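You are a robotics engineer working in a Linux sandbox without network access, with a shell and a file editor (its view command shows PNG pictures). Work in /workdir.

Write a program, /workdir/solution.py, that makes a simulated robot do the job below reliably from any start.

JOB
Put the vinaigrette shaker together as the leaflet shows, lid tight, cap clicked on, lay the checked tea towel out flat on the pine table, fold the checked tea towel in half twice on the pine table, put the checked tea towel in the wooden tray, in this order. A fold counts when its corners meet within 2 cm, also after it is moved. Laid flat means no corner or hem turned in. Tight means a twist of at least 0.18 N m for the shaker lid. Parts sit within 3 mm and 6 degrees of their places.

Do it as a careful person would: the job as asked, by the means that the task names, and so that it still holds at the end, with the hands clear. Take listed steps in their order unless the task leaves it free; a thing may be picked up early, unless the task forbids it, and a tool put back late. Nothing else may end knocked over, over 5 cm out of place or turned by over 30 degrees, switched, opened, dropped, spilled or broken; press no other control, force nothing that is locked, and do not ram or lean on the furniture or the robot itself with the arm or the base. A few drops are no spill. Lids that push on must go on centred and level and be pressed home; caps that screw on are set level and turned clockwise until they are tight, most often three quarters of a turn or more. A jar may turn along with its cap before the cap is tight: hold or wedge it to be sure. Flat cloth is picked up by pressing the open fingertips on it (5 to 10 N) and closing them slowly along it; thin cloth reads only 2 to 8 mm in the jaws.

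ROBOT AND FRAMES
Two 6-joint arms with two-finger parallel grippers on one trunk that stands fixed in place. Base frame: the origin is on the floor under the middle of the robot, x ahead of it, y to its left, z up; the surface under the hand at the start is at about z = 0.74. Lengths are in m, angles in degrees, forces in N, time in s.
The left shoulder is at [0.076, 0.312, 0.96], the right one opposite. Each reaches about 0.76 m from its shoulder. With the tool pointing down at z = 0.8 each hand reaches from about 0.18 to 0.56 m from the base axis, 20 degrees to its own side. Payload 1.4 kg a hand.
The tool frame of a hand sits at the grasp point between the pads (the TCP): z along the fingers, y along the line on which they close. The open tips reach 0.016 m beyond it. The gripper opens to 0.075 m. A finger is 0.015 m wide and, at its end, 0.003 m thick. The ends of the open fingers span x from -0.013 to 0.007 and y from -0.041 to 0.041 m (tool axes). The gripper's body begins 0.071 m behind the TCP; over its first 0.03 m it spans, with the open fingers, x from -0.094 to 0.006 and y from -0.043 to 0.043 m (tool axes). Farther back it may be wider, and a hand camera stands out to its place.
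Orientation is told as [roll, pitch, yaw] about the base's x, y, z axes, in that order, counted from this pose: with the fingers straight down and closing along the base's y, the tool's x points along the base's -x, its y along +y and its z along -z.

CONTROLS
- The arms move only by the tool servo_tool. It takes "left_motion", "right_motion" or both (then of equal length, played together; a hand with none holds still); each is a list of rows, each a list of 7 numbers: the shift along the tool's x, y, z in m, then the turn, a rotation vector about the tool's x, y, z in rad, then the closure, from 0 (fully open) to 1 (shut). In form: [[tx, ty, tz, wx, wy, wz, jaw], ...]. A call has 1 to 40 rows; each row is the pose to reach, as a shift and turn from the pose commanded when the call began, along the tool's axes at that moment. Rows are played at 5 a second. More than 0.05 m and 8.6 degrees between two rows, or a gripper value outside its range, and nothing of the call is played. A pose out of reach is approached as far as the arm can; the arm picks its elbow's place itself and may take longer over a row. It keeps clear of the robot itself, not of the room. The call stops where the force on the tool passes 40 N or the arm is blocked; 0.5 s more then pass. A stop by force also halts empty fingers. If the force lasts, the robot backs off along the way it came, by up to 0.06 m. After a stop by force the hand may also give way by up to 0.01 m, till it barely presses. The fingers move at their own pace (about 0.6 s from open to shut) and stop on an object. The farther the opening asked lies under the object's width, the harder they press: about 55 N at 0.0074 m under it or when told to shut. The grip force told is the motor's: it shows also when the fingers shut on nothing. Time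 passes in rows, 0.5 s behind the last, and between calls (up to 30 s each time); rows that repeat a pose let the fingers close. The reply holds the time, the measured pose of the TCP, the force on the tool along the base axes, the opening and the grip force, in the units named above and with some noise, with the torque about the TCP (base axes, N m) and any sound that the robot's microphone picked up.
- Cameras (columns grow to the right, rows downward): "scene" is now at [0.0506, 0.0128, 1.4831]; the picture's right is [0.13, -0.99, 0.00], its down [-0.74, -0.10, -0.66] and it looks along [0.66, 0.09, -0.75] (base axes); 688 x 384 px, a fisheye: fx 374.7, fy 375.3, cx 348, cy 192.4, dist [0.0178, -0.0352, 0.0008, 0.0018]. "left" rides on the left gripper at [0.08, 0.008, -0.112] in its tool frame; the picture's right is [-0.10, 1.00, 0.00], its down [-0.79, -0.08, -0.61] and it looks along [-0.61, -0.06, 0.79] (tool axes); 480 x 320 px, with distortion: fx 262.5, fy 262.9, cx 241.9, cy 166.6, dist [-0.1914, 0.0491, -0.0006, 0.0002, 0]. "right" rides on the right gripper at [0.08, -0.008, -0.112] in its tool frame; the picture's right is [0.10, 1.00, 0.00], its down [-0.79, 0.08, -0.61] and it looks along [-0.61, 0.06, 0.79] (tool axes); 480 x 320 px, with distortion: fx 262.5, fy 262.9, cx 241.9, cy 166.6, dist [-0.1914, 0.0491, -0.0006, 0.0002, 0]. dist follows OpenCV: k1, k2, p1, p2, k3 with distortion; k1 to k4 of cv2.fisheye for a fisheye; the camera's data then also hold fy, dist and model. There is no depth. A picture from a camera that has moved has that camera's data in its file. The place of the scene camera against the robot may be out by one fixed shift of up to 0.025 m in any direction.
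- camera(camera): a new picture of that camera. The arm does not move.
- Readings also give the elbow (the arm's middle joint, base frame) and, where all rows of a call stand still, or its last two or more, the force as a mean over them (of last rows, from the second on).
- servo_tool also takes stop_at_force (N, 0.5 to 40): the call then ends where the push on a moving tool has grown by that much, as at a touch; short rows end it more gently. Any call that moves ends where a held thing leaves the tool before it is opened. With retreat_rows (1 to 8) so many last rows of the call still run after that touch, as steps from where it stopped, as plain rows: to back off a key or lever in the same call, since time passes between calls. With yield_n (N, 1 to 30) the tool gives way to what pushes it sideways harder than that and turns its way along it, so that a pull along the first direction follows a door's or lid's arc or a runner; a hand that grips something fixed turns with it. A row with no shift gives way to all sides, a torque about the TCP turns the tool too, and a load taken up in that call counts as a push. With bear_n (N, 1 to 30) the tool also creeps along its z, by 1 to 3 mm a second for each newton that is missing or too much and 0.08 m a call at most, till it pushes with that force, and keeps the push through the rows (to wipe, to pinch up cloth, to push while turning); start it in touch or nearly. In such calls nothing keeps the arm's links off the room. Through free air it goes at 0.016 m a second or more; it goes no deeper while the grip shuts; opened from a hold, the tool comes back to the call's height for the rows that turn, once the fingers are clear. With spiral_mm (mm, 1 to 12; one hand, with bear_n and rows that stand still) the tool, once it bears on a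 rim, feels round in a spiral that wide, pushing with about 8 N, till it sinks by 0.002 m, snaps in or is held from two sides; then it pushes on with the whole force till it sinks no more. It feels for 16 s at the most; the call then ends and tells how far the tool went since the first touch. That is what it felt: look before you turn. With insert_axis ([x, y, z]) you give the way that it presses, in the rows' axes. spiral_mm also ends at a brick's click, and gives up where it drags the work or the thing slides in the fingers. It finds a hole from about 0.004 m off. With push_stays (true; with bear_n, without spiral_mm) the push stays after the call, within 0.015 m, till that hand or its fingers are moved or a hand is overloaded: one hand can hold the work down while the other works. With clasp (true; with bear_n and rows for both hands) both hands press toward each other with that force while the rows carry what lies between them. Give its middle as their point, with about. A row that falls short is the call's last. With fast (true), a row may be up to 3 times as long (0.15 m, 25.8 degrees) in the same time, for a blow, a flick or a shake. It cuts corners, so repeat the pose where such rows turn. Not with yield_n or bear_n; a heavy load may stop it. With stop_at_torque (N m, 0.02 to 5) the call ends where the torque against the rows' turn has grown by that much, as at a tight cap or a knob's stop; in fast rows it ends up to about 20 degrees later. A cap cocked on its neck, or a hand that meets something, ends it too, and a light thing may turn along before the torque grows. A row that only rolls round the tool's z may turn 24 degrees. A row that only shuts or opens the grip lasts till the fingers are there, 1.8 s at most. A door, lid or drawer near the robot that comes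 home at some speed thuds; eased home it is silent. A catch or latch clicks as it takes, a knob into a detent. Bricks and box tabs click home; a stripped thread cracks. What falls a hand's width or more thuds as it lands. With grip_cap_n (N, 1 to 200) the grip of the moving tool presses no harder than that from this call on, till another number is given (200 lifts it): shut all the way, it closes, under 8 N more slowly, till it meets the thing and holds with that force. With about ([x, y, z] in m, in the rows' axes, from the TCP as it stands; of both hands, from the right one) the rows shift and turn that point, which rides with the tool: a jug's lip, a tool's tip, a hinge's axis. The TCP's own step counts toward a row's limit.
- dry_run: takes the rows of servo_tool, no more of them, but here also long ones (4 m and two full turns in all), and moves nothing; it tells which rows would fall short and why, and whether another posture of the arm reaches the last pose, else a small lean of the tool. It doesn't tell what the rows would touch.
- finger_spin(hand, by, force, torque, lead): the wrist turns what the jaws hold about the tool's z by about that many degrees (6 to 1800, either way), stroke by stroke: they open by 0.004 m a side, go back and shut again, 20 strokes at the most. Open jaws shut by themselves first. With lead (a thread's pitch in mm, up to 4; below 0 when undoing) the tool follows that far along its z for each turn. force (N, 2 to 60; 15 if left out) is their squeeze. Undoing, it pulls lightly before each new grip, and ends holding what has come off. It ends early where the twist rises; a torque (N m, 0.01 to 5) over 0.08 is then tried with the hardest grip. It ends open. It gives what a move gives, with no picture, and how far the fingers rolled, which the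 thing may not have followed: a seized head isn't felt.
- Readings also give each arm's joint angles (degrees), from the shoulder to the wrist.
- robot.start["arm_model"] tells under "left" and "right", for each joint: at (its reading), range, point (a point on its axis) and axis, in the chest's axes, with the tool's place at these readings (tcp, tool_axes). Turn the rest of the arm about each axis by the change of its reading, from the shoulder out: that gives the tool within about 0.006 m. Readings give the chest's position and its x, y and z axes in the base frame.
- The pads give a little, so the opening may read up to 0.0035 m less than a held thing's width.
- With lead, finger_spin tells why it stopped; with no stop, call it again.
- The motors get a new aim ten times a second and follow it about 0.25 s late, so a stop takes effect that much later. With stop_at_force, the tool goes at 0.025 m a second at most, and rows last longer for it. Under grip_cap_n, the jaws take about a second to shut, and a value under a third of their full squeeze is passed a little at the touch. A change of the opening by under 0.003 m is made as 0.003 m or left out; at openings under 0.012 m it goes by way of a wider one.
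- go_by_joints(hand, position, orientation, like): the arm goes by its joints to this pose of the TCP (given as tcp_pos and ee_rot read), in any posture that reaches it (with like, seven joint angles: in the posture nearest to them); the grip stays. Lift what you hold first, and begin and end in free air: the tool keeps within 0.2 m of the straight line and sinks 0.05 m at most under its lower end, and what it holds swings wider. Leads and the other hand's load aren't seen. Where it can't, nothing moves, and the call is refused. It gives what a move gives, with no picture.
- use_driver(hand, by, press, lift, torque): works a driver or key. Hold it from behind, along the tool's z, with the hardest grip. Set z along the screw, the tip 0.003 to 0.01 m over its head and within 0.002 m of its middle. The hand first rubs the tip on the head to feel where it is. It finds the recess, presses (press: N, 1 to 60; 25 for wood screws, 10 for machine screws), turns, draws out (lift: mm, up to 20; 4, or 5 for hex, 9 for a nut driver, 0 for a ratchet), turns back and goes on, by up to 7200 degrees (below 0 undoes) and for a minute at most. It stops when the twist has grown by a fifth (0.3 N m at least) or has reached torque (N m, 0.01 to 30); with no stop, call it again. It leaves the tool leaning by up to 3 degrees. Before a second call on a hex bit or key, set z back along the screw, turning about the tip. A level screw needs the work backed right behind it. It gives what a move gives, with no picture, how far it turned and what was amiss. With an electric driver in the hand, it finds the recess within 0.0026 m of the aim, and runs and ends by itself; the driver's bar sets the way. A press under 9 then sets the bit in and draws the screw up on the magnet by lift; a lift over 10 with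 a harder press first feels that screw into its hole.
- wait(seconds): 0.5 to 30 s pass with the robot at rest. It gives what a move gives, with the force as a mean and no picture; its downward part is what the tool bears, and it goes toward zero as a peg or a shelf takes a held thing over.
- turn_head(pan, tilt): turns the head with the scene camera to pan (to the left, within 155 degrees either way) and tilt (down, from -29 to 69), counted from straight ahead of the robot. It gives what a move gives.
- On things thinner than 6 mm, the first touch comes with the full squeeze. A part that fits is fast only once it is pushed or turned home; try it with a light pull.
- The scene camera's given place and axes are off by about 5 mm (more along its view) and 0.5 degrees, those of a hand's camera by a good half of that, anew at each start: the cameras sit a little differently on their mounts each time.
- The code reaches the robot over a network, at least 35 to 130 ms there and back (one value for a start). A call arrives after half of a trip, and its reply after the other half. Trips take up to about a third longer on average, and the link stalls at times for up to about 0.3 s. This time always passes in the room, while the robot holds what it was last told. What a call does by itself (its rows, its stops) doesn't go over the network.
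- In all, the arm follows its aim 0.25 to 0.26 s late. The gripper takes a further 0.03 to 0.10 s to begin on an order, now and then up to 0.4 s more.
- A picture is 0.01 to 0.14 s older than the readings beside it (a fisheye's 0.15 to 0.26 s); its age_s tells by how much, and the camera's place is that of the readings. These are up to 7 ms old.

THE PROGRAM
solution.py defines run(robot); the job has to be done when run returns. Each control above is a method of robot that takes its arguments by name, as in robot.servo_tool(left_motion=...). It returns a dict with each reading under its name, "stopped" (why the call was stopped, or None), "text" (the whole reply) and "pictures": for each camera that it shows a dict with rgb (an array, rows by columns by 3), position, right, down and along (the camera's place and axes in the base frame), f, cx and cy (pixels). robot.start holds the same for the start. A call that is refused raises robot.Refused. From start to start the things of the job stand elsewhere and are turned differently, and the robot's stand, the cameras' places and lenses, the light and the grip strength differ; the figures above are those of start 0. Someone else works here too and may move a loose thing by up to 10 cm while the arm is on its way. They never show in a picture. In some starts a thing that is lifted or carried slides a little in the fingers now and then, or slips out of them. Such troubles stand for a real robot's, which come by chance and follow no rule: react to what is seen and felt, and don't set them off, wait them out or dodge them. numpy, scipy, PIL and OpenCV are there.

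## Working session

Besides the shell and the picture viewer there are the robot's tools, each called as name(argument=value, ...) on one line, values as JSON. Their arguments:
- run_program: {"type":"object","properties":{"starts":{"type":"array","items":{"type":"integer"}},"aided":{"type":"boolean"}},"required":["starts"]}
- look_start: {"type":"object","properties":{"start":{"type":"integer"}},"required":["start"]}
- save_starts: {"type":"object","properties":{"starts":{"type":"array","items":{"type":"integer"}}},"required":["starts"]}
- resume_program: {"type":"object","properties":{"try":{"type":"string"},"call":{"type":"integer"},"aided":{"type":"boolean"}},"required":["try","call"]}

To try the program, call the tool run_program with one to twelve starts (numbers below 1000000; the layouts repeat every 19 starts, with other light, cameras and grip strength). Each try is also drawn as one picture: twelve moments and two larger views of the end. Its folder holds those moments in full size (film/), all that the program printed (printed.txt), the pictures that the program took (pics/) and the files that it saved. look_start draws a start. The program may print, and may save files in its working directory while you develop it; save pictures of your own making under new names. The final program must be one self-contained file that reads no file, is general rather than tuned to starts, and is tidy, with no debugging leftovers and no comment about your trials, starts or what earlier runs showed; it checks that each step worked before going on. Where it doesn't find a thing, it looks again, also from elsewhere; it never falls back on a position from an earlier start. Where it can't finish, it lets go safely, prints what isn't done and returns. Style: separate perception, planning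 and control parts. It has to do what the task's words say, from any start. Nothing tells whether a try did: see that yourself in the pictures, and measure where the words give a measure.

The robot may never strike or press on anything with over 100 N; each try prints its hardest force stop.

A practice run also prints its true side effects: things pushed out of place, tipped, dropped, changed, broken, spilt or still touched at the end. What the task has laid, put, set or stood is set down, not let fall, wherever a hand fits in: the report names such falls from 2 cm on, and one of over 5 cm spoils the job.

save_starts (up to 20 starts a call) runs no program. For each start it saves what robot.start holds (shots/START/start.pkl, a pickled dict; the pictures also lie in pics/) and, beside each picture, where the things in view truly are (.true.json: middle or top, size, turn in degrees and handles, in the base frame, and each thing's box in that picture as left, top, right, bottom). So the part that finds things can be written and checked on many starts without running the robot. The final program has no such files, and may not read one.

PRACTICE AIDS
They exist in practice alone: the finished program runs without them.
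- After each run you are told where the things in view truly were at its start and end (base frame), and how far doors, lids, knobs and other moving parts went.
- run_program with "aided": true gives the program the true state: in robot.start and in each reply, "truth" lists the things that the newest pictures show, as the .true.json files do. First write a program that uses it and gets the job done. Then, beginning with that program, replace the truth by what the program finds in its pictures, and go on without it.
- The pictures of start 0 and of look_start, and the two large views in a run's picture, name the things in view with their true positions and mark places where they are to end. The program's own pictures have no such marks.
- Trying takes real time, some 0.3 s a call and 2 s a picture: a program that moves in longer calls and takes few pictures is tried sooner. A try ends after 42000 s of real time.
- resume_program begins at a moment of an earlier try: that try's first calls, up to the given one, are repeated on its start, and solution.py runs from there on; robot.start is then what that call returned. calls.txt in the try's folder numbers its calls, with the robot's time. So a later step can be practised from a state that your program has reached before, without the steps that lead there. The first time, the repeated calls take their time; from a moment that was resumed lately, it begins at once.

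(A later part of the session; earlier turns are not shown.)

View /workdir/view/a.png

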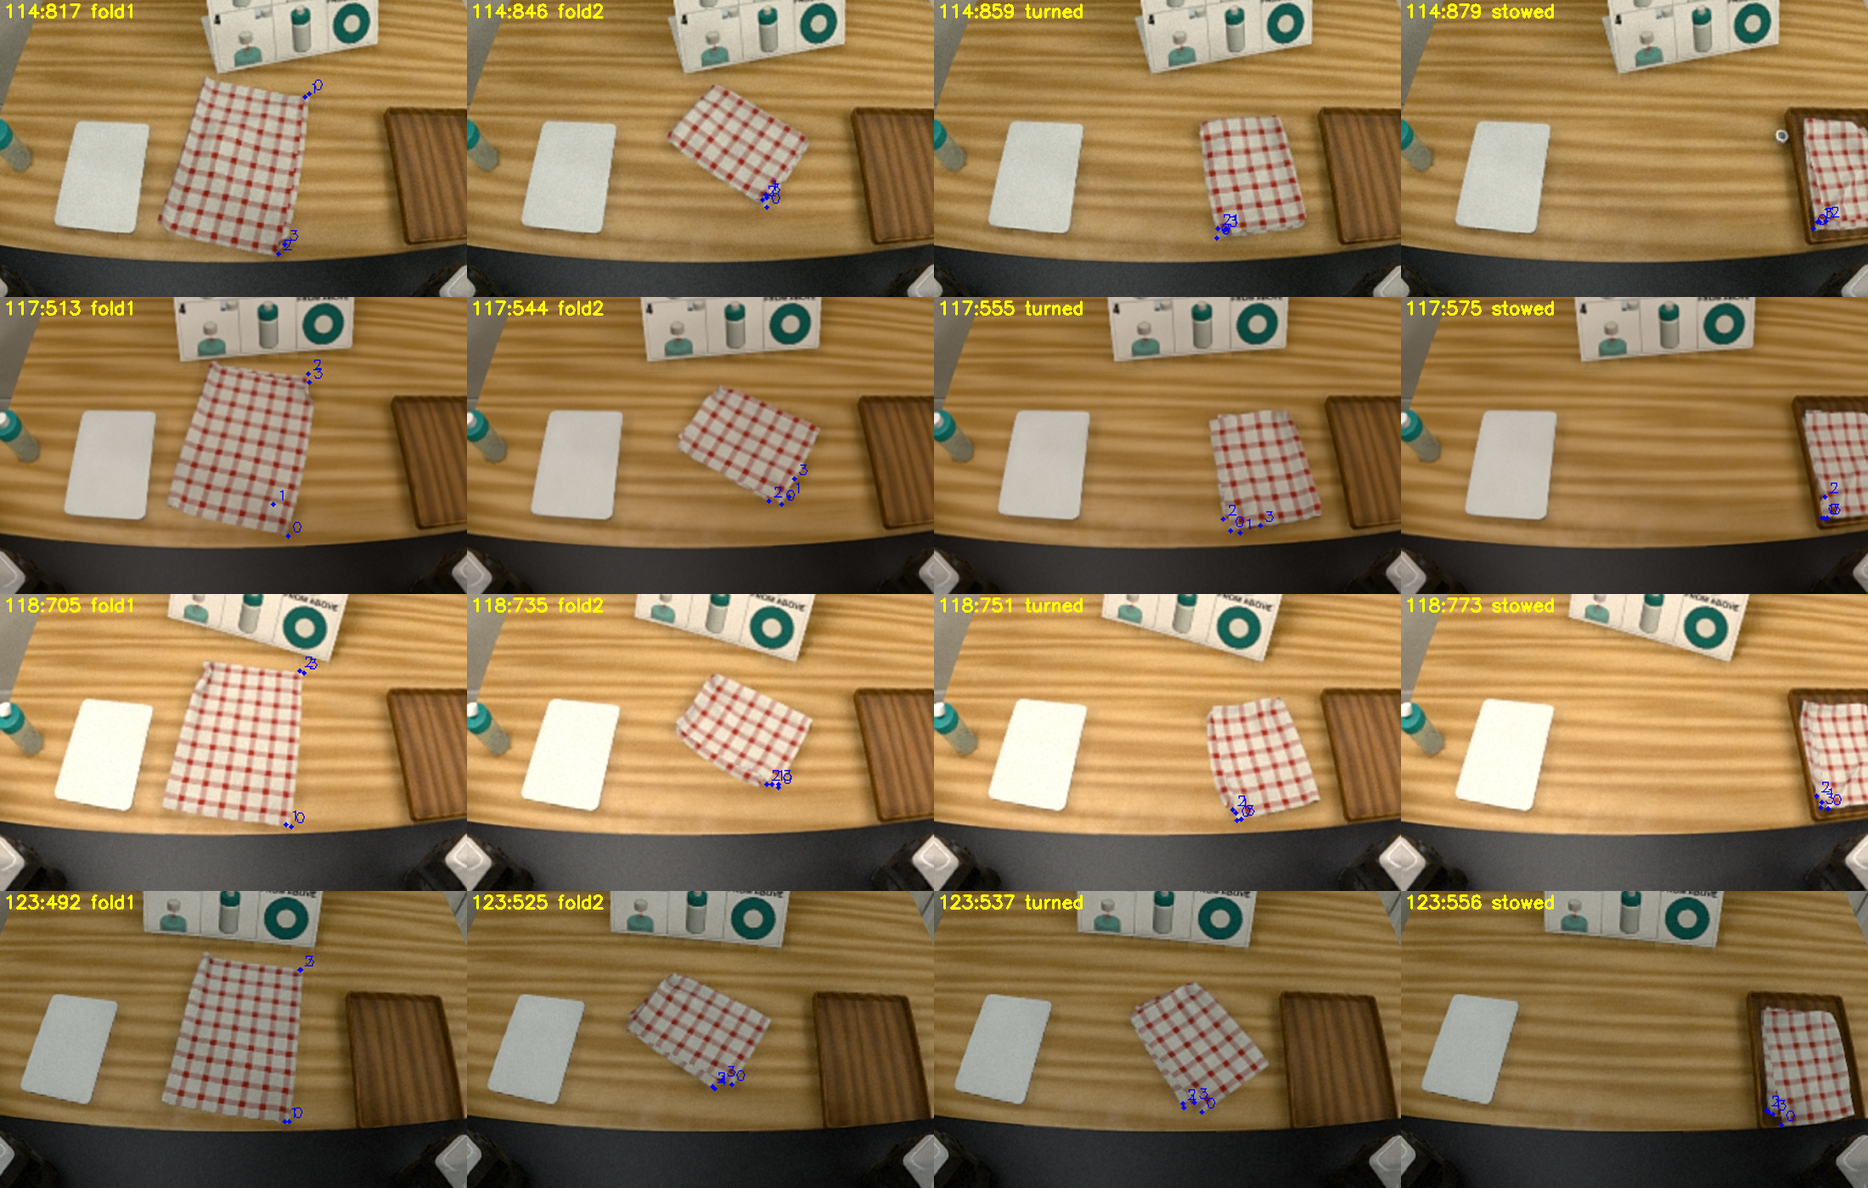

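```bash
cd /workdir/runs; ls | tr '\n' ' ' | cut -c1-3000 | tr ' ' '\n' | cut -d_ -f1 | uniq | tail -5 >/dev/null; for d in $(ls | grep -E '^(06[0-9]|07[0-9]|08[0-9]|09[0-9]|10[0-4])_'); do if [ -f $d/trace.txt ]; then l=$(grep -E 'fold2|folded|F2|again' $d/trace.txt | grep -v checkpoint | cut -c1-170 | head -2); if [ -n "$l" ]; then echo "$d $l"; fi; fi; done; cd ../dev; python3 - <<'E'
from env import *
L=load_log('105_start123'); print(L['views'][-1].truth['checked tea towel'])
E
cat build.py mk.sh; ls ../runs/105_start123
```

```text
060_start62 [460] fold2 c1-c0 [-14, 145, 0] c2-c3 [45, 163, 9] c3-c0 [9, 4, 0] max 176 open 0.28 top 0.781
061_start62 [463] fold2 c1-c0 [6, 5, 0] c2-c3 [24, 4, 12] c3-c0 [-15, -4, 4] max 27 open 0.26 top 0.78
063_start62 [479] fold2 c1-c0 [-104, 276, 9] c2-c3 [84, 241, 4] c3-c0 [-100, 69, -9] max 310 open 0.32 top 0.781
070_start62 [478] fold2 c1-c0 [11, 17, 2] c2-c3 [5, -4, -1] c3-c0 [53, -20, -18] max 66 top 0.779
072_start62 [479] fold2 c1-c0 [-25, 16, -1] c2-c3 [1, -7, 0] c3-c0 [-4, 0, -8] max 33 top 0.774
074_start62 [481] fold2 c1-c0 [-25, 15, 1] c2-c3 [2, -7, -1] c3-c0 [-5, -1, -6] max 33 top 0.774
077_start62 [382] again left [1, 1, 0]
[392] again right [-2, 0, 0]
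078_start62 [422] again right [-2, 1, 0]
[442] fold2 c1-c0 [19, 1, -5] c2-c3 [26, 66, -8] c3-c0 [6, -51, 3] max 71 71 open 0.25 top 0.771
079_start62 [382] again left [-4, -3, 0]
[402] again right [12, 0, 0]
081_start62 [383] again left [1, 1, 0]
[384] again right [-3, 0, 0]
089_start62 [463] fold2 c1-c0 [-65, -80, 2] c2-c3 [-41, 1, 0] c3-c0 [-4, 105, 0] max 195 195 open 0.29 top 0.782
090_start62 [457] fold2 c1-c0 [-36, -13, -1] c2-c3 [-21, 5, 0] c3-c0 [-20, 6, -1] max 42 42 open 0.26 top 0.77
091_start62 [456] fold2 c1-c0 [-81, -9, 0] c2-c3 [11, -4, 7] c3-c0 [-66, 101, 2] max 121 121 open 0.3 top 0.772
092_start62 [452] fold2 c1-c0 [-2, 0, -6] c2-c3 [-25, 20, 5] c3-c0 [-20, 7, -2] max 53 52 open 0.27 top 0.774
093_start62 [456] fold2 c1-c0 [-108, 41, -9] c2-c3 [-11, 1, -2] c3-c0 [-63, 135, -7] max 155 155 open 0.27 top 0.779
094_start62 [465] fold2 c1-c0 [-11, 14, -7] c2-c3 [-53, 44, 3] c3-c0 [-17, -1, 0] max 82 82 open 0.27 top 0.77
096_start62 [480] fold2 c1-c0 [-20, 31, -5] c2-c3 [37, -20, -18] c3-c0 [-14, -11, 8] max 76 75 open 0.24 top 0.785
097_start62 [461] fold2 c1-c0 [4, 8, 0] c2-c3 [-43, 28, -8] c3-c0 [100, -4, 6] max 100 100 open 0.3 top 0.774
100_start62 [496] fold2 c1-c0 [3, -24, -3] c2-c3 [-10, -27, 0] c3-c0 [38, 3, -10] max 45 44 open 0.28 top 0.767
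101_start62 [478] fold2 uv [[18, -19], [-8, -7], [12, 13]] z [10, 6, 1, 2] max 33
{'name': 'checked tea towel', 'centre': [0.32, -0.369, 0.749], 'corners': [[0.195, -0.46, 0.746], [0.433, -0.443, 0.759], [0.454, -0.3, 0.746], [0.213, -0.271, 0.756]], 'top_z': 0.776, 'own_corners': [[0.185, -0.296, 0.75], [0.213, -0.271, 0.756], [0.218, -0.27, 0.749], [0.21, -0.283, 0.746]], 'lies_open': 0.27}
"""build.py final | build.py EXPERIMENT.py [try checkpoint]"""
import sys, glob, pickle, zlib, base64
def source(debug):
    s = ''.join(open(f).read() for f in sorted(glob.glob('/workdir/dev/src/*.py')))
    if debug: return s + open('/workdir/dev/dbg.py').read()
    return ''.join(l for l in s.splitlines(True) if '#DBG' not in l)
if __name__ == '__main__':
    if sys.argv[1] == 'final': s = source(False)
    else:
        s = source(True)
        if len(sys.argv) > 2:
            st = pickle.load(open(f'/workdir/runs/{sys.argv[2]}/log.pkl', 'rb'))['states'][sys.argv[3]]
            s += f'\nBLOB = {base64.b64encode(zlib.compress(pickle.dumps(st)))!r}\n'; print('resume', sys.argv[2], 'call', st[0])
        s += '\n' + open(sys.argv[1]).read() + '\ndef run(robot): debug_run(robot, body)\n'
    compile(s, 'solution.py', 'exec'); open('/workdir/solution.py', 'w').write(s)
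#!/bin/bash
# mk.sh LIB RUN CHECKPOINT CLASS 'body'
cd /workdir/dev; cat $1 > /tmp/x.py; printf 'def body(robot):\n    job=resume(robot,%s); rig=job.rig; L,R=rig.arms\n    %s\n' "$4" "$5" >> /tmp/x.py; python3 build.py /tmp/x.py $2 $3
calls.txt
film
film.png
log.pkl
pics
printed.txt
solution.py
trace.txt
```

```bash
cd /workdir/dev; cat src/40_control.py src/50_job.py; sed -n 1,140p src/30_planning.py
```

```text
# ======================================================================================
# Control
# ======================================================================================

class Arm:
    """One arm: its calibration, its last reading, and the aim that its servo holds."""

    def __init__(self, name, start):
        self.name = name
        self.side = 1 if name == "left" else -1
        self.chain = Chain(self.side)
        self.errors = np.zeros(9)
        self.read(start)
        self.rated_mount = self.chain.forward(self.q).inverse().then(camera_pose(start["pictures"][name]))
        self.mount = self.rated_mount
        self.aim, self.goal = self.q.copy(), self.q.copy()
        self.course = np.zeros(6)
        self.trim = np.zeros((2, 6))
        self.unsure = np.ones(6, bool)
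        self.gap = self.opening
        self.load = np.zeros(3)

    def read(self, reply):
        axes = Rotation.from_euler("xyz", reply[self.name + "_ee_rot"], degrees=True).as_matrix()
        self.q = self.chain.inverse(Pose(vec(reply[self.name + "_tcp_pos"]), axes @ FINGERS_DOWN))
        self.force = vec(reply.get(self.name + "_mean force", reply[self.name + "_force"]))
        self.torque = vec(reply[self.name + "_torque"])
        self.opening = reply[self.name + "_opening"]

    @property
    def pose(self):
        return self.chain.true_pose(self.q, self.errors)

    @property
    def target(self):
        """The pose that the arm was last sent to."""
        return self.chain.true_pose(self.goal, self.errors)

    def joints_for(self, pose):
        return self.chain.reading_for(pose, self.errors)

    def margin(self, pose):
        return self.chain.margin(self.joints_for(pose))

    def outward(self, point):
        """The bearing of a point from this arm's base."""
        return bearing(point - self.chain.base)

    def lead(self, q, course):
        """What the aim has to be ahead by for joints that move the way of `course`."""
        trim = np.where(course > 0, self.trim[0], self.trim[1])
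        return course * self.chain.play(q) + abs(course) * trim

    def learn(self, run_in):
        """After a move through free air, takes in how far the joints really trailed."""
        moved = (run_in * self.course > 0.5) & (abs(self.course) > 0.99)
        miss = np.where(moved, self.aim - self.q - self.lead(self.q, self.course), 0)
        astray = self.unsure | (abs(miss) > 1)
        self.aim = self.aim - np.where(astray, miss, 0)
        for row, way in enumerate((self.course > 0, self.course < 0)):
            self.trim[row] = np.clip(self.trim[row] + np.where(way & ~astray, 0.7 * miss, 0), -1, 1)
        self.unsure &= ~moved

    def check_aim(self):
        """Long moves magnify small errors. Where the joints trail by more than friction explains, the aim is set right."""
        aim = self.q + self.lead(self.q, self.course) + self.chain.deflection(self.q, self.load)
        if abs(self.aim - aim).max() > 3 and norm(self.force + self.load) < 5:
            trace("aim", self.name, (self.aim - aim).round(1))  #DBG
            self.aim = aim
            self.unsure[:] = True

    def lose_aim(self):
        """The robot has set a new aim by itself: it is guessed from the force on the tool."""
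        self.aim = self.q + self.chain.deflection(self.q, -self.force * (norm(self.force) > 4))
        self.goal = self.q.copy()
        self.course, self.load = np.zeros(6), np.zeros(3)
        self.unsure[:] = True


@dataclass
class Step:
    """One row for one arm: joint angles, the opening, and the force that the tool pushes with."""
    q: np.ndarray
    gap: float
    push: np.ndarray


class Rig:
    """Moves the arms to true poses and takes pictures with true camera poses."""

    ROW_SHIFT, ROW_TURN = 0.048, 8.3

    def __init__(self, robot):
        self.robot = robot
        self.left, self.right = self.arms = Arm("left", robot.start), Arm("right", robot.start)
        self.scene_error = np.zeros(6)
        self.sounds = []
        RIG[0] = self  #DBG

    def other(self, arm):
        return self.left if arm is self.right else self.right

    def call(self, name, **arguments):
        reply = getattr(self.robot, name)(**arguments)
        for arm in self.arms:
            arm.read(reply)
        self.sounds += [line for line in reply["text"].splitlines() if line.startswith("heard")]
        return reply

    def look(self, arm=None):
        """A picture by this arm's camera, or by the scene camera."""
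        name = arm.name if arm else "scene"
        picture = self.robot.camera(camera=name)["pictures"][name]
        if arm is None:
            return View(picture, corrected(camera_pose(picture), self.scene_error))
        arm.q = arm.chain.inverse(camera_pose(picture).then(arm.rated_mount.inverse()))
        return View(picture, arm.pose.then(arm.mount), arm.q, arm.pose)

    def play(self, tracks, hold=2, free=True, **options):
        """Plays tracks of equal length, {arm: [Step]}. Tells whether a stop asked for in `options` came."""
        rows = {arm: self._rows(arm, steps + steps[-1:] * hold) for arm, steps in tracks.items()}
        rows = self._refined(rows)
        count = len(next(iter(rows.values()))) - 1
        for first in range(0, count, 40):
            batch = {arm: track[first:first + 41] for arm, track in rows.items()}
            motions = {arm.name + "_motion": self._relative(arm, track) for arm, track in batch.items()}
            for arm, track in batch.items():
                arm.aim, arm.course, step = track[-1]
                arm.goal, arm.gap, arm.load = step.q, step.gap, step.push
            if self._servo(list(batch), motions, options):
                return True
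            for arm, track in batch.items():
                if free:
                    arm.check_aim()
                if "bear_n" in options:
                    arm.lose_aim()
                elif free and hold and first + 40 >= count and not arm.load.any() and norm(arm.force) < 4:
                    arm.learn(arm.goal - track[max(len(track) - hold - 5, 0)][2].q)
        return False

    def _servo(self, arms, motions, options):
        reply = self.call("servo_tool", **motions, **options)
        stopped = reply["stopped"]
        if stopped or "out of reach" in reply["text"]:
            for arm in arms:
                arm.lose_aim()
        if max(map(float, re.findall(r"short by ([\d.]+) m", reply["text"])), default=0) > 0.012:
            raise Trouble("the arm fell short of its way")
        if stopped and "left the tool" in stopped:
            raise Dropped(stopped)
        if stopped and not {"stop_at_force", "stop_at_torque"} & set(options):
            raise Trouble(f"the arm was stopped: {stopped}")
        return bool(stopped)

    @staticmethod
    def _rows(arm, steps):
        """The aims that make the soft, sticky joints pass through the steps."""
        rows, course, last = [(arm.aim, arm.course, Step(arm.goal, arm.gap, arm.load))], arm.course, arm.goal
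        for step in steps:
            course = np.clip(course + (step.q - last) / 0.06, -1, 1)
            last = step.q
            aim = step.q + arm.lead(step.q, course) + arm.chain.deflection(step.q, step.push)
            rows.append((np.clip(aim, Chain.LOW + 0.5, Chain.HIGH - 0.5), course, step))
        return rows

    def _refined(self, rows):
        """Splits rows that are longer than the servo takes."""
        parts = 1
        for arm, track in rows.items():
            poses = [arm.chain.forward(row[0]) for row in track]
            sizes = [max(norm(b.p - a.p) / self.ROW_SHIFT, norm(rotvec_of(a.R.T @ b.R)) / self.ROW_TURN)
                     for a, b in zip(poses, poses[1:])]
            parts = np.maximum(parts, np.ceil(sizes)).astype(int)
        return {arm: track[:1] + [(a[0] + (b[0] - a[0]) * k / n, b[1], b[2])
                                  for a, b, n in zip(track, track[1:], parts) for k in range(1, n + 1)]
                for arm, track in rows.items()}

    def _relative(self, arm, track):
        origin = arm.chain.forward(track[0][0]).inverse()
        rows = []
        for aim, _, step in track[1:]:
            pose = origin.then(arm.chain.forward(aim))
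            closure = min(max(1 - step.gap / WIDEST, 0), 1)
            rows.append(vec(pose.p, np.radians(rotvec_of(pose.R)), closure).tolist())
        return rows

    def follow(self, routes, pace=0.03, gap=None, push=None, least=1, **options):
        """Takes the arms together along {arm: [Pose]}, by their joints from pose to pose."""
        knots = {}
        for arm, poses in routes.items():
            joints = [arm.joints_for(pose) for pose in poses]
            if min(arm.chain.margin(q) for q in joints) < 0:
                raise Trouble(f"a pose is out of the {arm.name} arm's reach")
            knots[arm] = np.array([arm.goal] + joints)
        lengths = np.max([[self._length(arm, a, b, pace) for a, b in zip(q, q[1:])]
                          for arm, q in knots.items()], axis=0)
        marks = np.r_[0, np.cumsum(lengths + 1e-6)]
        count = max(least, math.ceil(marks[-1]) + (marks[-1] > 2))
        shares = np.arange(1, count + 1) / count
        places = marks[-1] * (shares - 0.06 * np.sin(2 * np.pi * shares))
        tracks = {}
        for arm, q in knots.items():
            joints = np.array([np.interp(places, marks, column) for column in q.T]).T
            end_gap = arm.gap if gap is None else gap
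            end_push = np.zeros(3) if push is None else push[arm]
            tracks[arm] = [Step(row, arm.gap + (end_gap - arm.gap) * share, arm.load + (end_push - arm.load) * share)
                           for row, share in zip(joints, shares)]
        return self.play(tracks, **options)

    @staticmethod
    def _length(arm, a, b, pace):
        """The number of rows that the way between two postures takes."""
        poses = [arm.chain.forward(a + (b - a) * share) for share in (0, 0.5, 1)]
        return sum(max(norm(v.p - u.p) / pace, norm(rotvec_of(u.R.T @ v.R)) / 5.8) for u, v in zip(poses, poses[1:]))

    def straight(self, goals, **options):
        """Takes the tools together in straight lines to {arm: Pose}."""
        count = max(math.ceil(max(norm(pose.p - arm.target.p) / 0.02, norm(rotvec_of(arm.target.R.T @ pose.R)) / 8))
                    for arm, pose in goals.items()) or 1
        return self.follow({arm: [arm.target.toward(pose, k / count) for k in range(1, count + 1)]
                            for arm, pose in goals.items()}, **options)

    def settle(self, goals, within=0.001, tries=6, way=-UP):
        """Works off what friction has left between the tools and {arm: Pose}, across `way`.

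        Tiny moves stick and slip, so the joints back off and ease in again, from the side that
        suits a further move along `way`.
        """
        for attempt in range(tries + 1):
            tracks = {}
            for arm, pose in goals.items():
                wanted, error = arm.joints_for(pose), pose.p - arm.pose.p
                if norm(error - 0.7 * way * (error @ way)) > within * (1 + attempt / 8) or abs(wanted - arm.q).max() > 1:
                    run_in = wanted - arm.joints_for(pose.shifted(-0.008 * way))
                    run_in = np.where(run_in < -0.1, -1, 1) * np.clip(abs(run_in), 0.8, 2)
                    tracks[arm] = [Step(wanted - run_in * share, arm.gap, np.zeros(3))
                                   for share in (1.0, 1.1, 1.1, 1.1, 1.03, 0.55, 0.22, 0.07, 0)]
            trace("settle", [round(1000 * norm((pose.p - arm.pose.p)[:2]), 1) for arm, pose in goals.items()], level=2)  #DBG
            if not tracks or attempt == tries:
                break
            self.play(tracks)

    def nudge(self, goals):
        """Moves the aims of pressing tools a little, by just as much as takes their targets to {arm: Pose}."""
        motions = {}
        for arm, pose in goals.items():
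            change = arm.joints_for(pose) - arm.goal
            track = [(arm.aim + change * share, arm.course, Step(arm.goal, arm.gap, arm.load)) for share in (0, 1, 1, 1, 1)]
            arm.aim, arm.goal = arm.aim + change, arm.goal + change
            motions[arm.name + "_motion"] = self._relative(arm, track)
        self._servo(list(goals), motions, {})

    def grip(self, arms, gap, rows=1, hold=2, **options):
        """Sets the opening while the arms keep their aims."""
        motions = {}
        for arm in arms:
            gaps = np.linspace(arm.gap, gap, rows + 1)[1:].tolist() + [gap] * hold
            motions[arm.name + "_motion"] = [[0.0] * 6 + [min(max(1 - g / WIDEST, 0), 1)] for g in gaps]
            arm.gap = gap
        self._servo(arms, motions, options)

    def relax(self, *arms):
        """Stops pushing, where the tools are."""
        self.follow({arm: [arm.pose] for arm in arms}, least=3, free=False)

    def travel(self, arm, pose, height=OVERHEAD, **options):
        """Goes up, over everything at this height, and down to a pose; short ways stay as low as their ends."""
        if norm((pose.p - arm.target.p)[:2]) < 0.02:
            height = max(pose.p[2], arm.target.p[2])
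        if arm.target.p[2] < height - 0.02:
            top = overhead(arm, arm.target, height)
            self.straight({arm: top}, hold=0)
        self.follow({arm: [overhead(arm, pose, height), pose]}, **options)


# ======================================================================================
# The job
# ======================================================================================

def park(rig, *arms):
    rig.follow({arm: [parking(arm)] for arm in arms or rig.arms}, pace=0.04, gap=WIDEST)


def calibrate(rig):
    """Calibrates arms and cameras. Returns the table's layout and the views of the board."""
    park(rig)
    rig.call("turn_head", pan=0, tilt=58)
    overview = rig.look()
    board, tray = find_board(overview), find_tray(overview)
    if board is None or tray is None:
        raise Trouble("the board or the tray is not to be seen")
    fit = Calibration(rig.arms, board, tray)
    fit.add(None, overview, fit.BOARD, fit.TRAY)
    tours = {rig.right: [(pose, fit.TRAY) for pose in tray_viewpoints(rig.right, tray)], rig.left: []}
    for arm, tour in tours.items():
        for pose, slab in tour + [(pose, fit.BOARD) for pose in board_viewpoints(arm, board)]:
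            rig.follow({arm: [pose]}, hold=3)
            fit.add(arm, rig.look(arm), slab)
        park(rig, arm)
    fit.solve((40, 25, 12, 6), [fit.BOARD])
    fit.solve((16, 10, 6, 3, 3), [fit.BOARD, fit.TRAY])
    trace("calibrated", fit.x.round(1), [fit.support(arm) for arm in (None, *rig.arms)])  #DBG
    keep("fit", rig.arms, board, tray)  #DBG
    rig.scene_error = fit.scene_error(fit.x)
    for arm in rig.arms:
        arm.errors, arm.mount = fit.errors(arm, fit.x), fit.mount(arm, fit.x)
    for shot in fit.shots:
        shot.view.pose = fit.camera(shot.arm, shot.view, fit.x)
    layout = Layout(overview, fit.slab(fit.BOARD, fit.x), fit.slab(fit.TRAY, fit.x))
    return layout, [shot.view for shot in fit.shots if fit.BOARD in shot.cues]


# ======================================================================================
# Planning
# ======================================================================================

WIDEST = 0.075
OVERHEAD = 0.935
PLATFORM_FRONT, PLATFORM_TOP = 0.137, 0.89


def box_points(x, y, z):
    """Points all over the faces of a box, given its three ranges."""
    points = np.stack(np.meshgrid(*(np.linspace(*span, int((span[1] - span[0]) / 0.012) + 2) for span in (x, y, z))), -1)
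    inner = np.zeros(points.shape[:3], bool)
    inner[1:-1, 1:-1, 1:-1] = True
    return points[~inner]


BODY_BOXES = [((-0.095, 0.012), (-0.08, 0.08), (-0.16, -0.066)), ((0.02, 0.095), (-0.022, 0.022), (-0.14, -0.097))]
BODY_POINTS = np.vstack([box_points(*box) for box in BODY_BOXES])
BODY_CORNERS = np.array([corner for box in BODY_BOXES for corner in itertools.product(*box)])


def gripper_points(gap):
    """Points on the gripper, in the tool frame. Each finger is a wedge that widens backward."""
    fingers = []
    for z in np.arange(0.016, -0.066, -0.008):
        back = np.interp(z, (-0.065, -0.022, 0, 0.016), (-0.09, -0.04, -0.02, -0.009))
        for x in np.linspace(back, 0.006, int(-back / 0.009) + 2):
            fingers += [(x, side * (gap / 2 + out), z) for side in (-1, 1) for out in (0, 0.003 + 0.28 * (0.016 - z))]
    return np.vstack([fingers, BODY_POINTS])


def platform_gaps(points):
    return np.maximum(points[:, 0] - PLATFORM_FRONT, points[:, 2] - PLATFORM_TOP)


class Room:
    """What a gripper has to keep clear of."""

    def __init__(self, layout, parts, heap=True):
        heights = layout.heights * (layout.heights > BOARD_HEIGHT)
        if heap:
            depth = WORKTOP.cell * ndimage.distance_transform_edt(layout.heap)
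            heights = np.maximum(heights, np.minimum(2 * depth, 0.075))
        self.layout = layout
        points = np.vstack([WORKTOP.points(TABLE + heights)[heights > 0]] + [part.surface() for part in parts])
        self.tree, self.plan = cKDTree(points), cKDTree(points[:, :2])

    def distance(self, points):
        """How far the nearest of the points is from anything but the table, up to 3 cm."""
        return min(self.tree.query(points, distance_upper_bound=0.03)[0].min(), platform_gaps(points).min(), 0.03)

    def clearance(self, pose, gap):
        """The same for a gripper. Its fingertips may come near the table, the rest of it not."""
        local = gripper_points(gap)
        points = pose.to_base(local)
        over = points[:, 2] - TABLE - BOARD_HEIGHT * (self.layout.board.distance(points) < 0)
        return min(self.distance(points), (over + 0.008 * (local[:, 2] > -0.01)).min())

    def elbow_room(self, places):
        """The level distance of places from the nearest thing."""
        return self.plan.query(np.asarray(places)[..., :2])[0]


def body_gaps(balls):
    """How much room an arm's balls have before the robot keeps them from its own platform and trunk."""
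    x, y, z = balls.T
    beyond = np.array([[x - 0.181, z - 0.854], [x, abs(y) - 0.2]])
    return np.linalg.norm(np.maximum(beyond, 0), axis=1).min(0) - Chain.RADII


def body_gap(arm, q):
    return body_gaps(arm.chain.balls(q)).min()


def arm_gaps(postures):
    """The room between the two arms at {arm: joint angles}: for each ball of one, and for the grippers' bodies."""
    these, those = (arm.chain.balls(q) for arm, q in postures.items())
    this, that = (arm.chain.forward(q) for arm, q in postures.items())
    points = that.to_local(this.to_base(BODY_POINTS[::3]))
    bodies = [norm(points - np.clip(points, *np.transpose(box))).min() for box in BODY_BOXES]
    return vec((norm(these[:, None] - those) - Chain.RADII[:, None] - Chain.RADII).min(0), bodies)


def arm_gap(arms, poses):
    """The least room between the two arms at {arm: Pose}; an arm that is not named stays where it is."""
    return arm_gaps({arm: arm.joints_for(poses[arm]) if arm in poses else arm.goal for arm in arms}).min()


def leant_into_reach(arm, pose, margin=5, about=None):
    """The pose, leant about its TCP or another point no more than it takes for the arm to reach it; or None."""
    side = np.cross(heading(arm.outward(pose.p)), UP)
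    for lean in sorted(range(-39, 121, 3), key=abs):
        leant = pose.turned(rotation(side * lean), pose.p if about is None else about)
        if arm.margin(leant) > margin:
            return leant
    return None


def reaching(arm, point, yaw=None, lean=0.0):
    """A pose at a point, as near to this yaw and outward lean as the arm can do."""
    out = arm.outward(point)
    yaw = out if yaw is None else out + np.clip(wrap(yaw - out), -100, 100)
    pose = leant_into_reach(arm, Pose(vec(point), tool_axes(yaw, lean, out)))
    if pose is None:
        raise Trouble(f"the {arm.name} arm does not reach {np.round(point, 2)}")
    return pose


def overhead(arm, pose, height=OVERHEAD):
    """The pose, raised to a height at which the hand passes over everything."""
    raised = Pose(at_height(pose.p, max(pose.p[2], height)), pose.R)
    return leant_into_reach(arm, raised) or reaching(arm, raised.p)


def parking(arm):
    return Pose(vec(0.2, 0.5 * arm.side, 1.0), tool_axes(40 * arm.side, 10))


def board_viewpoints(arm, board):
    """Poses, high over the parts, from which a hand's camera sees the board in varied ways."""
    x, y = board.centre
    if arm.side > 0:
        places = [(0.24, y + 0.02, 0.94, 0), (x - 0.02, y + 0.09, 0.94, -80), (0.44, y - 0.02, 0.95, -110),
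                  (x - 0.02, y - 0.09, 0.94, 75), (0.26, y - 0.17, 0.97, 40), (0.40, y - 0.2, 0.96, 70)]
    else:
        places = [(0.23, y - 0.17, 0.96, 25), (0.26, y - 0.24, 0.94, 65), (0.36, y - 0.20, 0.95, 95),
                  (0.42, y - 0.27, 0.93, 125), (0.34, y - 0.36, 0.98, 90)]
    return [reaching(arm, vec(point), yaw) for *point, yaw in places]


def tray_viewpoints(arm, tray):
    x, y = tray.centre
    places = [(x + 0.02, y - 0.02, 0.95, 40), (x + 0.09, y, 0.96, -10), (x, y - 0.03, 0.95, -95)]
    return [reaching(arm, vec(point), yaw) for *point, yaw in places]


def search_viewpoints(arm, board, wide):
```

```bash
cd /workdir/dev; cat src/10_geometry.py | sed -n 1,216p; cat src/23_layout.py; sed -n 140,175p src/30_planning.py; cat env.py z2.py v9.py | head -70
```

```text
"""Assembles the vinaigrette shaker, then lays out, folds and puts away the tea towel.

The file has five parts: geometry, perception (pictures to things), planning (things to
poses), control (poses to calls on the robot) and the job itself. Lengths are in metres,
angles in degrees, and poses are true ones: the readings are corrected by a calibration
that the robot makes at the start.
"""
import contextlib
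import functools
import itertools
import math
import re
from dataclasses import dataclass, replace

import cv2
import numpy as np
from scipy import ndimage
from scipy.optimize import least_squares
from scipy.spatial import cKDTree
from scipy.spatial.transform import Rotation

TABLE = 0.74
UP = np.array([0.0, 0.0, 1.0])


class Trouble(Exception):
    """A step of the job did not work out."""


class Dropped(Trouble):
    """What a hand held has left it."""


# ======================================================================================
# Geometry
# ======================================================================================

def vec(*parts):
    return np.hstack(parts).astype(float)


def norm(v):
    return np.linalg.norm(v, axis=-1)


def unit(v):
    return v / np.maximum(norm(v), 1e-12)[..., None]


def heading(angle):
    """The level unit vector at this angle from the base's x."""
    return vec(math.cos(math.radians(angle)), math.sin(math.radians(angle)), 0)


def bearing(v):
    return math.degrees(math.atan2(v[1], v[0]))


def wrap(angle, period=360):
    return (angle + period / 2) % period - period / 2


def angle_between(a, b):
    return math.degrees(math.acos(np.clip(unit(a) @ unit(b), -1, 1)))


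def at_height(point, z):
    return vec(point[0], point[1], z)


def rotation(rotvec):
    """The matrix of a rotation vector given in degrees."""
    return cv2.Rodrigues(np.radians(np.asarray(rotvec, float)))[0]


def rotvec_of(matrix):
    return Rotation.from_matrix(matrix).as_rotvec(degrees=True)


def rotation_between(a, b):
    return rotation(unit(np.cross(a, b)) * angle_between(a, b))


def cross2(a, b):
    return a[..., 0] * b[..., 1] - a[..., 1] * b[..., 0]


FINGERS_DOWN = np.diag([-1.0, 1.0, -1.0])


def tool_axes(yaw, lean=0.0, toward=None):
    """Fingers down, turned by yaw, then their tips leant toward a bearing (yaw if none)."""
    side = np.cross(heading(yaw if toward is None else toward), UP)
    return rotation(side * lean) @ rotation(UP * yaw) @ FINGERS_DOWN


@dataclass
class Pose:
    p: np.ndarray
    R: np.ndarray

    def shifted(self, shift):
        return Pose(self.p + shift, self.R)

    def raised(self, height):
        return self.shifted(UP * height)

    def backed(self, distance):
        return self.shifted(-self.R[:, 2] * distance)

    def turned(self, turn, about):
        return Pose(about + turn @ (self.p - about), turn @ self.R)

    def toward(self, other, share):
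        return Pose(self.p + (other.p - self.p) * share,
                    self.R @ rotation(rotvec_of(self.R.T @ other.R) * share))

    def to_base(self, points):
        return self.p + points @ self.R.T

    def to_local(self, points):
        return (points - self.p) @ self.R

    def then(self, local):
        return Pose(self.to_base(local.p), self.R @ local.R)

    def inverse(self):
        return Pose(-self.p @ self.R, self.R.T)


class Chain:
    """The kinematics of one arm, with its joints' stiffness and friction."""

    LOW = np.array([-148.0, -88, 35, -88, -88, -118])
    HIGH = np.array([148.0, 118, 175, 88, 88, 118])
    AXES = np.array([[0.0, 0, 1], [0, 1, 0], [0, 1, 0], [0, 1, 0], [0, 0, 1], [1, 0, 0]])
    LINKS = np.array([[0.02, 0, 0], [0, 0, 0.264], [0.245, 0, 0.06], [0.074, 0, 0], [0, 0, 0],
                      [0.1663, 0, -0.044]])
    ZERO = np.array([0.0, 0, 90, 0, 0, 0])
    FLANGE = np.array([[0.0, 0, 1], [0, 1, 0], [-1, 0, 0]])
    WRIST = np.array([-0.044, 0, -0.1663])
    STIFFNESS = np.radians([80.0, 75, 80, 14, 10, 10])
    HAND_BALLS = np.array([[-0.044, 0, -0.125], [-0.044, 0, -0.085], [-0.035, 0, -0.045], [-0.015, 0, -0.005],
                           [0.08, 0, -0.112]])
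    RADII = vec([0.06] * 2, [0.046] * 5, [0.065] * 3, 0.035, 0.055, 0.048, 0.04, 0.025, 0.025)

    def __init__(self, side):
        self.base = vec(0.06, 0.3 * side, 0.96)

    def frames(self, q):
        """The tool's pose, and a point on each joint's axis with that axis."""
        p, R, points, axes = self.base, np.eye(3), [], []
        for axis, angle, link in zip(self.AXES, q - self.ZERO, self.LINKS):
            points.append(p)
            axes.append(R @ axis)
            R = R @ rotation(axis * angle)
            p = p + R @ link
        return Pose(p, R @ self.FLANGE), np.array(points), np.array(axes)

    def forward(self, q):
        return self.frames(q)[0]

    def balls(self, q):
        """The centres of the balls, of RADII, that enclose forearm, wrist and hand."""
        pose, points, axes = self.frames(q)
        return np.vstack([np.linspace(points[2], points[3], 8)[:7], np.linspace(points[3], points[4], 3),
                          points[4] + 0.07 * axes[4], pose.to_base(self.HAND_BALLS)])

    def inverse(self, pose):
        """The joint angles for a pose, or None where it is too far away."""
        wrist = pose.to_base(self.WRIST) - self.base
        pan = bearing(wrist)
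        local = rotation(-UP * pan) @ pose.R
        yaw = math.asin(min(max(local[1, 2], -1), 1))
        pitch = math.atan2(-local[2, 2], local[0, 2])
        hand = rotation((0, math.degrees(pitch), 0)) @ rotation(UP * math.degrees(yaw))
        rest = hand.T @ local @ self.FLANGE.T
        out = math.hypot(wrist[0], wrist[1]) - 0.02 - 0.074 * math.cos(pitch)
        up = wrist[2] + 0.074 * math.sin(pitch)
        upper, fore = 0.264, math.hypot(0.245, 0.06)
        cosine = (out * out + up * up - upper * upper - fore * fore) / (2 * upper * fore)
        if abs(cosine) > 1:
            return None
        bend = math.acos(cosine)
        shoulder = math.atan2(out, up) - math.atan2(fore * math.sin(bend), upper + fore * cosine)
        elbow = bend + math.atan2(0.06, 0.245)
        return np.degrees([math.radians(pan), shoulder, elbow, pitch - shoulder - elbow + math.pi / 2,
                           yaw, math.atan2(rest[2, 1], rest[1, 1])])

    def true_pose(self, q, errors):
        """Where the tool is at a reading, given six joint offsets and the base's shift (mm)."""
        return self.forward(q + errors[:6] + self._sag(q)).shifted(errors[6:9] / 1000)

    def reading_for(self, pose, errors):
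        q = self.inverse(pose.shifted(-errors[6:9] / 1000))
        return None if q is None else q - errors[:6] - self._sag(q - errors[:6])

    @staticmethod
    def _sag(q):
        """The wrist droops as the hand is held out."""
        return vec(0, 0, 0, 0.65 * math.sin(math.radians(q[1] + q[2] + q[3])), 0, 0)

    def margin(self, q):
        return -99.0 if q is None else min((q - self.LOW).min(), (self.HIGH - q).min())

    def deflection(self, q, force):
        """How far the joints' aims have to lead for the tool to push with this force."""
        pose, points, axes = self.frames(q)
        return np.cross(axes, pose.p - points) @ force / self.STIFFNESS

    def play(self, q):
        """How far each joint trails its aim by friction. The shoulder's grows with its load."""
        pose, points, axes = self.frames(q)
        lever = np.cross(points[[2, 3, 5]] - points[1], -UP) @ axes[1]
        load = abs(lever @ (10.8, 7.1, 13.0))
        return vec(0.42, 0.33 + 0.11 * load, 0.88, 0.85, 0.7, 0.8)


def largest_piece(mask, weight=None):
    labels, count = ndimage.label(mask)
    if not count:
        return mask
    return labels == 1 + np.argmax(ndimage.sum(mask if weight is None else weight, labels, range(1, count + 1)))


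def convex_hull(mask):
    hull = np.zeros(mask.shape, np.uint8)
    if mask.any():
        cv2.fillConvexPoly(hull, cv2.convexHull(cv2.findNonZero(mask.astype(np.uint8))), 1)
    return hull > 0


def towel_mask(view, grid, white_ground, board=None, z=TABLE + 0.002):
    """The cells that the towel covers.

    Over `white_ground` only its red tells it from the rest; over the cells of the `board`, its warmer white too.
    """
    colours, reach = Colours(view), round(0.016 / grid.cell)
    lit = view.from_above((colours.brightness > 0.2).astype(np.float32), grid, z) > 0.9
    cloth, red, blue = (view.from_above(cue, grid, z) for cue in (colours.cloth, colours.red, colours.blue))
    checks = lit & (cloth > 0.55) & (red > 0.075)
    body = grown(grown(checks, reach), -reach)
    body = largest_piece(grown(grown(body, -1), 1))
    if board is not None and (board & lit & ~grown(body, reach)).sum() > 50 and body.any():
        levels = np.median(blue[board & lit & ~grown(body, reach)]), np.percentile(blue[body], 90)
        white_ground = white_ground & ~(board & (blue < np.mean(levels)) & (levels[0] > levels[1] + 0.07))
    mask = body | lit & (cloth > 0.55) & (red > -0.06) & grown(body, 2 * reach) & ~white_ground
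    return ndimage.binary_fill_holes(largest_piece(grown(grown(mask, -2), 2) | body, body))


class Layout:
    """What stays put on the table, as maps on the WORKTOP grid."""

    def __init__(self, view, board, tray):
        self.board, self.tray = board, tray
        colours, points = Colours(view), WORKTOP.points(TABLE)
        cloth = view.from_above(colours.cloth, WORKTOP)
        lit = view.from_above(colours.brightness, WORKTOP) > 0.35
        pine = grown(grown(lit & (cloth < 0.45), -3), 3)
        rows = pine[(points[:, 0, 0] > 0.2) & (points[:, 0, 0] < 0.6)].mean(0) > 0.15
        self.table = convex_hull(np.tile(rows, (len(points), 1)))
        on_board = board.distance(points) < 0.008
        towel = towel_mask(view, WORKTOP, on_board | (points[..., 0] > 0.6))
        paper = grown(grown(lit & (cloth > 0.7) & self.table & (points[..., 0] > 0.56) & ~grown(towel, 1), -9), 9)
        self.leaflet = convex_hull(largest_piece(paper)) if paper.sum() > 300 else points[..., 0] > 0.62
        self.leaflet = convex_hull(self.leaflet | np.roll(self.leaflet, 2, 0) & (points[..., 0] > 0.6))
        self.heap = towel_mask(view, WORKTOP, np.ones(WORKTOP.shape, bool))
        self.bare = self.table & ~self.leaflet & (tray.distance(points) > 0)
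        self.bare[[0, -1]] = self.bare[:, [0, -1]] = False
        self.heights = np.maximum.reduce([
            BOARD_HEIGHT * (board.distance(points) < 0),
            TRAY_HEIGHT * (abs(tray.distance(points) + 0.003) < 0.008),
            np.minimum(3.2 * WORKTOP.cell * ndimage.distance_transform_edt(self.leaflet) + 0.03, 0.27) * self.leaflet])

    @staticmethod
    def at(points, image):
        """The values of a WORKTOP map under these points."""
        cells = np.moveaxis(WORKTOP.cells(points), -1, 0)
        return ndimage.map_coordinates(image.astype(np.float32), cells, order=0, mode="nearest")

    def towel(self, view, grid):
        points = grid.points(0)
        edge = self.board.distance(points)
        white = (edge < 0.005) | (self.at(points, grown(self.leaflet, 1) | ~self.table) > 0)
        return towel_mask(view, grid, white, edge < -0.004)
def search_viewpoints(arm, board, wide):
    """Poses from which the camera covers where the parts may be; `wide` gives other ones."""
    y = board.centre[1]
    if wide:
        places = [(0.3, y + 0.16, 1.0, 30), (0.48, y + 0.1, 0.97, -60), (0.5, y - 0.1, 0.97, 0),
                  (0.42, y - 0.27, 0.97, -30), (0.27, y - 0.25, 0.97, -100), (0.27, y - 0.05, 0.97, 60)]
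    else:
        places = [(0.3, y + 0.05, 0.97, -60), (0.47, y, 0.96, -20), (0.45, y - 0.17, 0.96, -40), (0.3, y - 0.17, 0.97, 30)]
    return [reaching(arm, vec(point), yaw) for *point, yaw in places]


def close_viewpoints(arm, part, room):
    """Two poses from which the camera sees a part from close by and from different sides: end on, if a small one lies."""
    point = vec(np.clip(part.middle[0], 0.26, 0.5), part.middle[1], max(part.surface()[:, 2].max() + 0.07, 0.86))
    poses, yaws = [], arm.outward(point) + vec(-45, 45)
    if 45 < part.tilt < 135 and not part.kind.tall:
        yaws = bearing(part.axis) + vec(0, 180)
    for yaw in yaws:
        choices = [reaching(arm, point + UP * rise, yaw) for rise in (0, 0.04, 0.08)]
        poses.append(next((pose for pose in choices if room.clearance(pose, WIDEST) > 0.025), choices[-1]))
    return poses


@dataclass
class Grasp:
    """How a kind of part is taken: the TCP's height over its foot, and the squeeze."""
    height: float
    force: float


GRASPS = {BOTTLE: Grasp(0.105, 35), STRAINER: Grasp(0.0245, 20), LID: Grasp(0.02, 45), CAP: Grasp(0.02, 40),
          OPEN_SHAKER: Grasp(0.105, 35), SHAKER: Grasp(LID_SEAT + 0.02, 45)}


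def gap_for(kind):
    return min(2 * kind.radius + 0.022, WIDEST)
import sys; sys.path.insert(0,'/workdir/dev')
import build, mont, glob, json
open('/tmp/sol_dev.py','w').write(build.source(True)); sys.path.insert(0,'/tmp')
from sol_dev import *
import sol_dev
def show(ims,cols=2,scale=1.0,out='/workdir/view/a.png'): mont.mont([np.ascontiguousarray(i) for i in ims],out,cols,scale)
"""z2.py RUN FROM TO cols scale : all views between two calls (scene whole)"""
from env import *
from v9 import mark
L=load_log(sys.argv[1]); ims=[]
for v in L['views']:
    if int(sys.argv[2])<=v.call<=int(sys.argv[3]):
        im=cv2.resize(mark(v)[30:370,90:600] if v.fisheye else mark(v),(510,340),interpolation=cv2.INTER_CUBIC); cv2.putText(im,str(v.call),(4,20),0,0.7,(255,255,0),2); ims.append(im)
show(ims,int(sys.argv[4]),float(sys.argv[5]))
from env import *
import sys
def mark(v):
    im=np.ascontiguousarray(v.rgb).copy(); t=v.truth.get('checked tea towel')
    for k,c in enumerate(t['own_corners'] if t else []):
        p=v.project(np.array(c)).astype(int); cv2.circle(im,tuple(map(int,p)),2,(0,0,255),-1); cv2.putText(im,str(k),(int(p[0])+4,int(p[1])-4),0,0.45,(0,0,255),1)
    return im
if __name__=='__main__':
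    ims=[]
    for a in sys.argv[1].split(','):
        r,lo,hi=a.split(':'); L=load_log(r); vs=[v for v in L['views'] if int(lo)<=v.call<=int(hi) and (not v.fisheye or len(sys.argv)>4)]; print([v.call for v in vs])
        ims+=[mark(v)[50:370,150:630] if v.fisheye else mark(v) for v in vs]
    show(ims,int(sys.argv[2]),float(sys.argv[3]))
```

```bash
cd /workdir/dev; python3 - <<'E'
from ed import *
s=open('build.py').read()
a=s.index("        if len(sys.argv) > 2:"); b=s.index("        s += '\\n' + open(sys.argv[1])")
s=s[:a]+'''        if len(sys.argv) > 2:
            blobs = {}
            for item in sys.argv[2:]:
                run, name = item.split(':'); run = glob.glob(f'/workdir/runs/{run}*')[0]; log = pickle.load(open(f'{run}/log.pkl', 'rb')); st = log['states'][name]
                first = log.get('call0', 0); t = [c[2]['time'] for c in log['calls'][:st[0] - first] if 'time' in c[2]][-1]
                blobs[t] = base64.b64encode(zlib.compress(pickle.dumps(st))); print('resume', run.split('/')[-1], 'call', st[0], 't', t)
            s += f'\\nBLOBS = {blobs!r}\\n'
'''+s[b:]
open('build.py','w').write(s)
s=open('dbg.py').read()
s=s.replace("restore(robot,BLOB)","restore(robot,BLOBS[min(BLOBS,key=lambda t:abs(t-robot.start['time']))])").replace("CALL0[0] = n\n","CALL0[0] = LOG['call0'] = n\n")
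open('dbg.py','w').write(s)
open('mk.sh','w').write('''#!/bin/bash
# mk.sh LIB CLASS 'body' RUN:CHECKPOINT...
cd /workdir/dev; cat $1 > /tmp/x.py; printf 'def body(robot):\\n    job=resume(robot,%s); rig=job.rig; L,R=rig.arms\\n    %s\\n' "$2" "$3" >> /tmp/x.py; shift 3; python3 build.py /tmp/x.py "$@"
''')
E
cat > g1.py <<'E'
def plan_blade(arms, arm, points, way, room):
    options=[]; out=arm.outward(points[-1])
    for turn,lean in itertools.product(range(-135,136,15),range(-16,45,4)):
        axes=tool_axes(out+turn,lean,out); poses=[tips_at(at_height(p,TABLE),axes) for p in points]
        slant=abs(math.degrees(math.asin(axes[2,0]))); skew=abs(wrap(bearing(axes[:,1])-way,180))
        cost=slant/8+(skew/35)**2+abs(lean)/30
        if cost<6: options.append((cost+max(awkwardness(arm,p,room,0.0) for p in poses),poses))
    return best(options)
def sweep(job,sheet,pin,arm,signs,light=3.5,firm=11):
    tip=np.array(signs)*sheet.size/2; inward=-unit(np.array(signs,float))
    start,end=sheet.at(*(tip+inward*0.085)),sheet.at(*(tip-inward*0.005)); hold=sheet.at(*(-tip-inward*0.075))
    way=bearing(end-start); rig=job.rig
    poses=plan_blade(rig.arms,arm,[start,end],way,job.room); pp=plan_blade(rig.arms,pin,[hold],way,job.room)
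    if poses is None or pp is None: trace('no reach',poses is None,pp is None,start,end,level=0); return
    goals={arm:poses[0],pin:pp[0]}
    rig.follow({a:[overhead(a,p),p.raised(0.03)] if norm((a.target.p-p.p)[:2])>0.12 else [a.target.raised(0.03),p.raised(0.03)] for a,p in goals.items()},gap=0.004)
    job.press({pin:pp[0]},firm); sag=job.press({arm:poses[0]},light)[arm]
    c0=C()
    rig.straight({arm:poses[1].raised(sag)},pace=0.01,push={arm:-UP*light+heading(way)*1.5},free=False)
    f=arm.force.copy(); miss=arm.pose.p-arm.target.p
    rig.straight({a:a.pose.raised(0.04) for a in goals},pace=0.015)
    rig.look(); trace('swept',signs,arm.name,f.round(1),mm(miss),'moved',mm((C()-c0)[:,:2]),'z',mm(C()[:,2]-TABLE),*sides(),level=0)
def closeups(job,sheet):
    L,R=job.rig.arms
    for sx in (-1,1):
        pts={a:sheet.at(sx*sheet.size[0]/2,a.side*sheet.size[1]/2) for a in (L,R)}
        job.rig.follow({a:[reaching(a,vec(min(p[0]+0.02,0.5),p[1],0.84),a.outward(p))] for a,p in pts.items()},hold=3)
        for a in (L,R): job.rig.look(a)
    park(job.rig)
def smooth(job):
    L,R=job.rig.arms
    S=Sheet(job.survey(),0); trace('before',mm(S.size),mm(S.raggedness()),'z',mm(C()[:,2]-TABLE),*sides(),level=0); closeups(job,S)
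    for sx in (-1,1):
        sweep(job,S,R,L,(sx,1)); sweep(job,S,L,R,(-sx,-1)); park(job.rig); S=Sheet(job.survey(),0)
        trace('after',mm(S.size),mm(S.raggedness()),level=0)
    closeups(job,S); mark('smooth',job)
E
sed -n 175,200p src/30_planning.py; ./mk.sh g1.py Spreader 'smooth(job)' 105_start117:laid2 105_start130:laid1 105_start123:flat
```

```text
    return min(2 * kind.radius + 0.022, WIDEST)


def awkwardness(arm, pose, room, gap, rise=0.04):
    """The cost of a pose that is come at from above; infinite where it can't be used."""
    poses = (pose, pose.raised(rise))
    margin = min(arm.margin(each) for each in poses)
    clearance = min(room.clearance(each, gap) for each in poses) if margin > 3 else 0
    if clearance < 0.005:
        return math.inf
    q = arm.joints_for(pose)
    spare = body_gap(arm, q)
    if spare < -0.004:
        return math.inf
    return 3 * max(1 - margin / 15, 0) + 4 * max(1 - clearance / 0.02, 0) + 6 * max(1 - spare / 0.03, 0) + abs(q[5]) / 120


def best(options):
    """The choice of the cheapest (cost, choice), or None if none can be used."""
    cost, choice = min(options, key=lambda option: option[0], default=(math.inf, None))
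    return choice if cost < math.inf else None


def spun(pose, angle):
    return Pose(pose.p, pose.R @ rotation(UP * angle))

resume 105_start117 call 414 t 901.8
resume 105_start130 call 387 t 799.3
resume 105_start123 call 451 t 969.2
```

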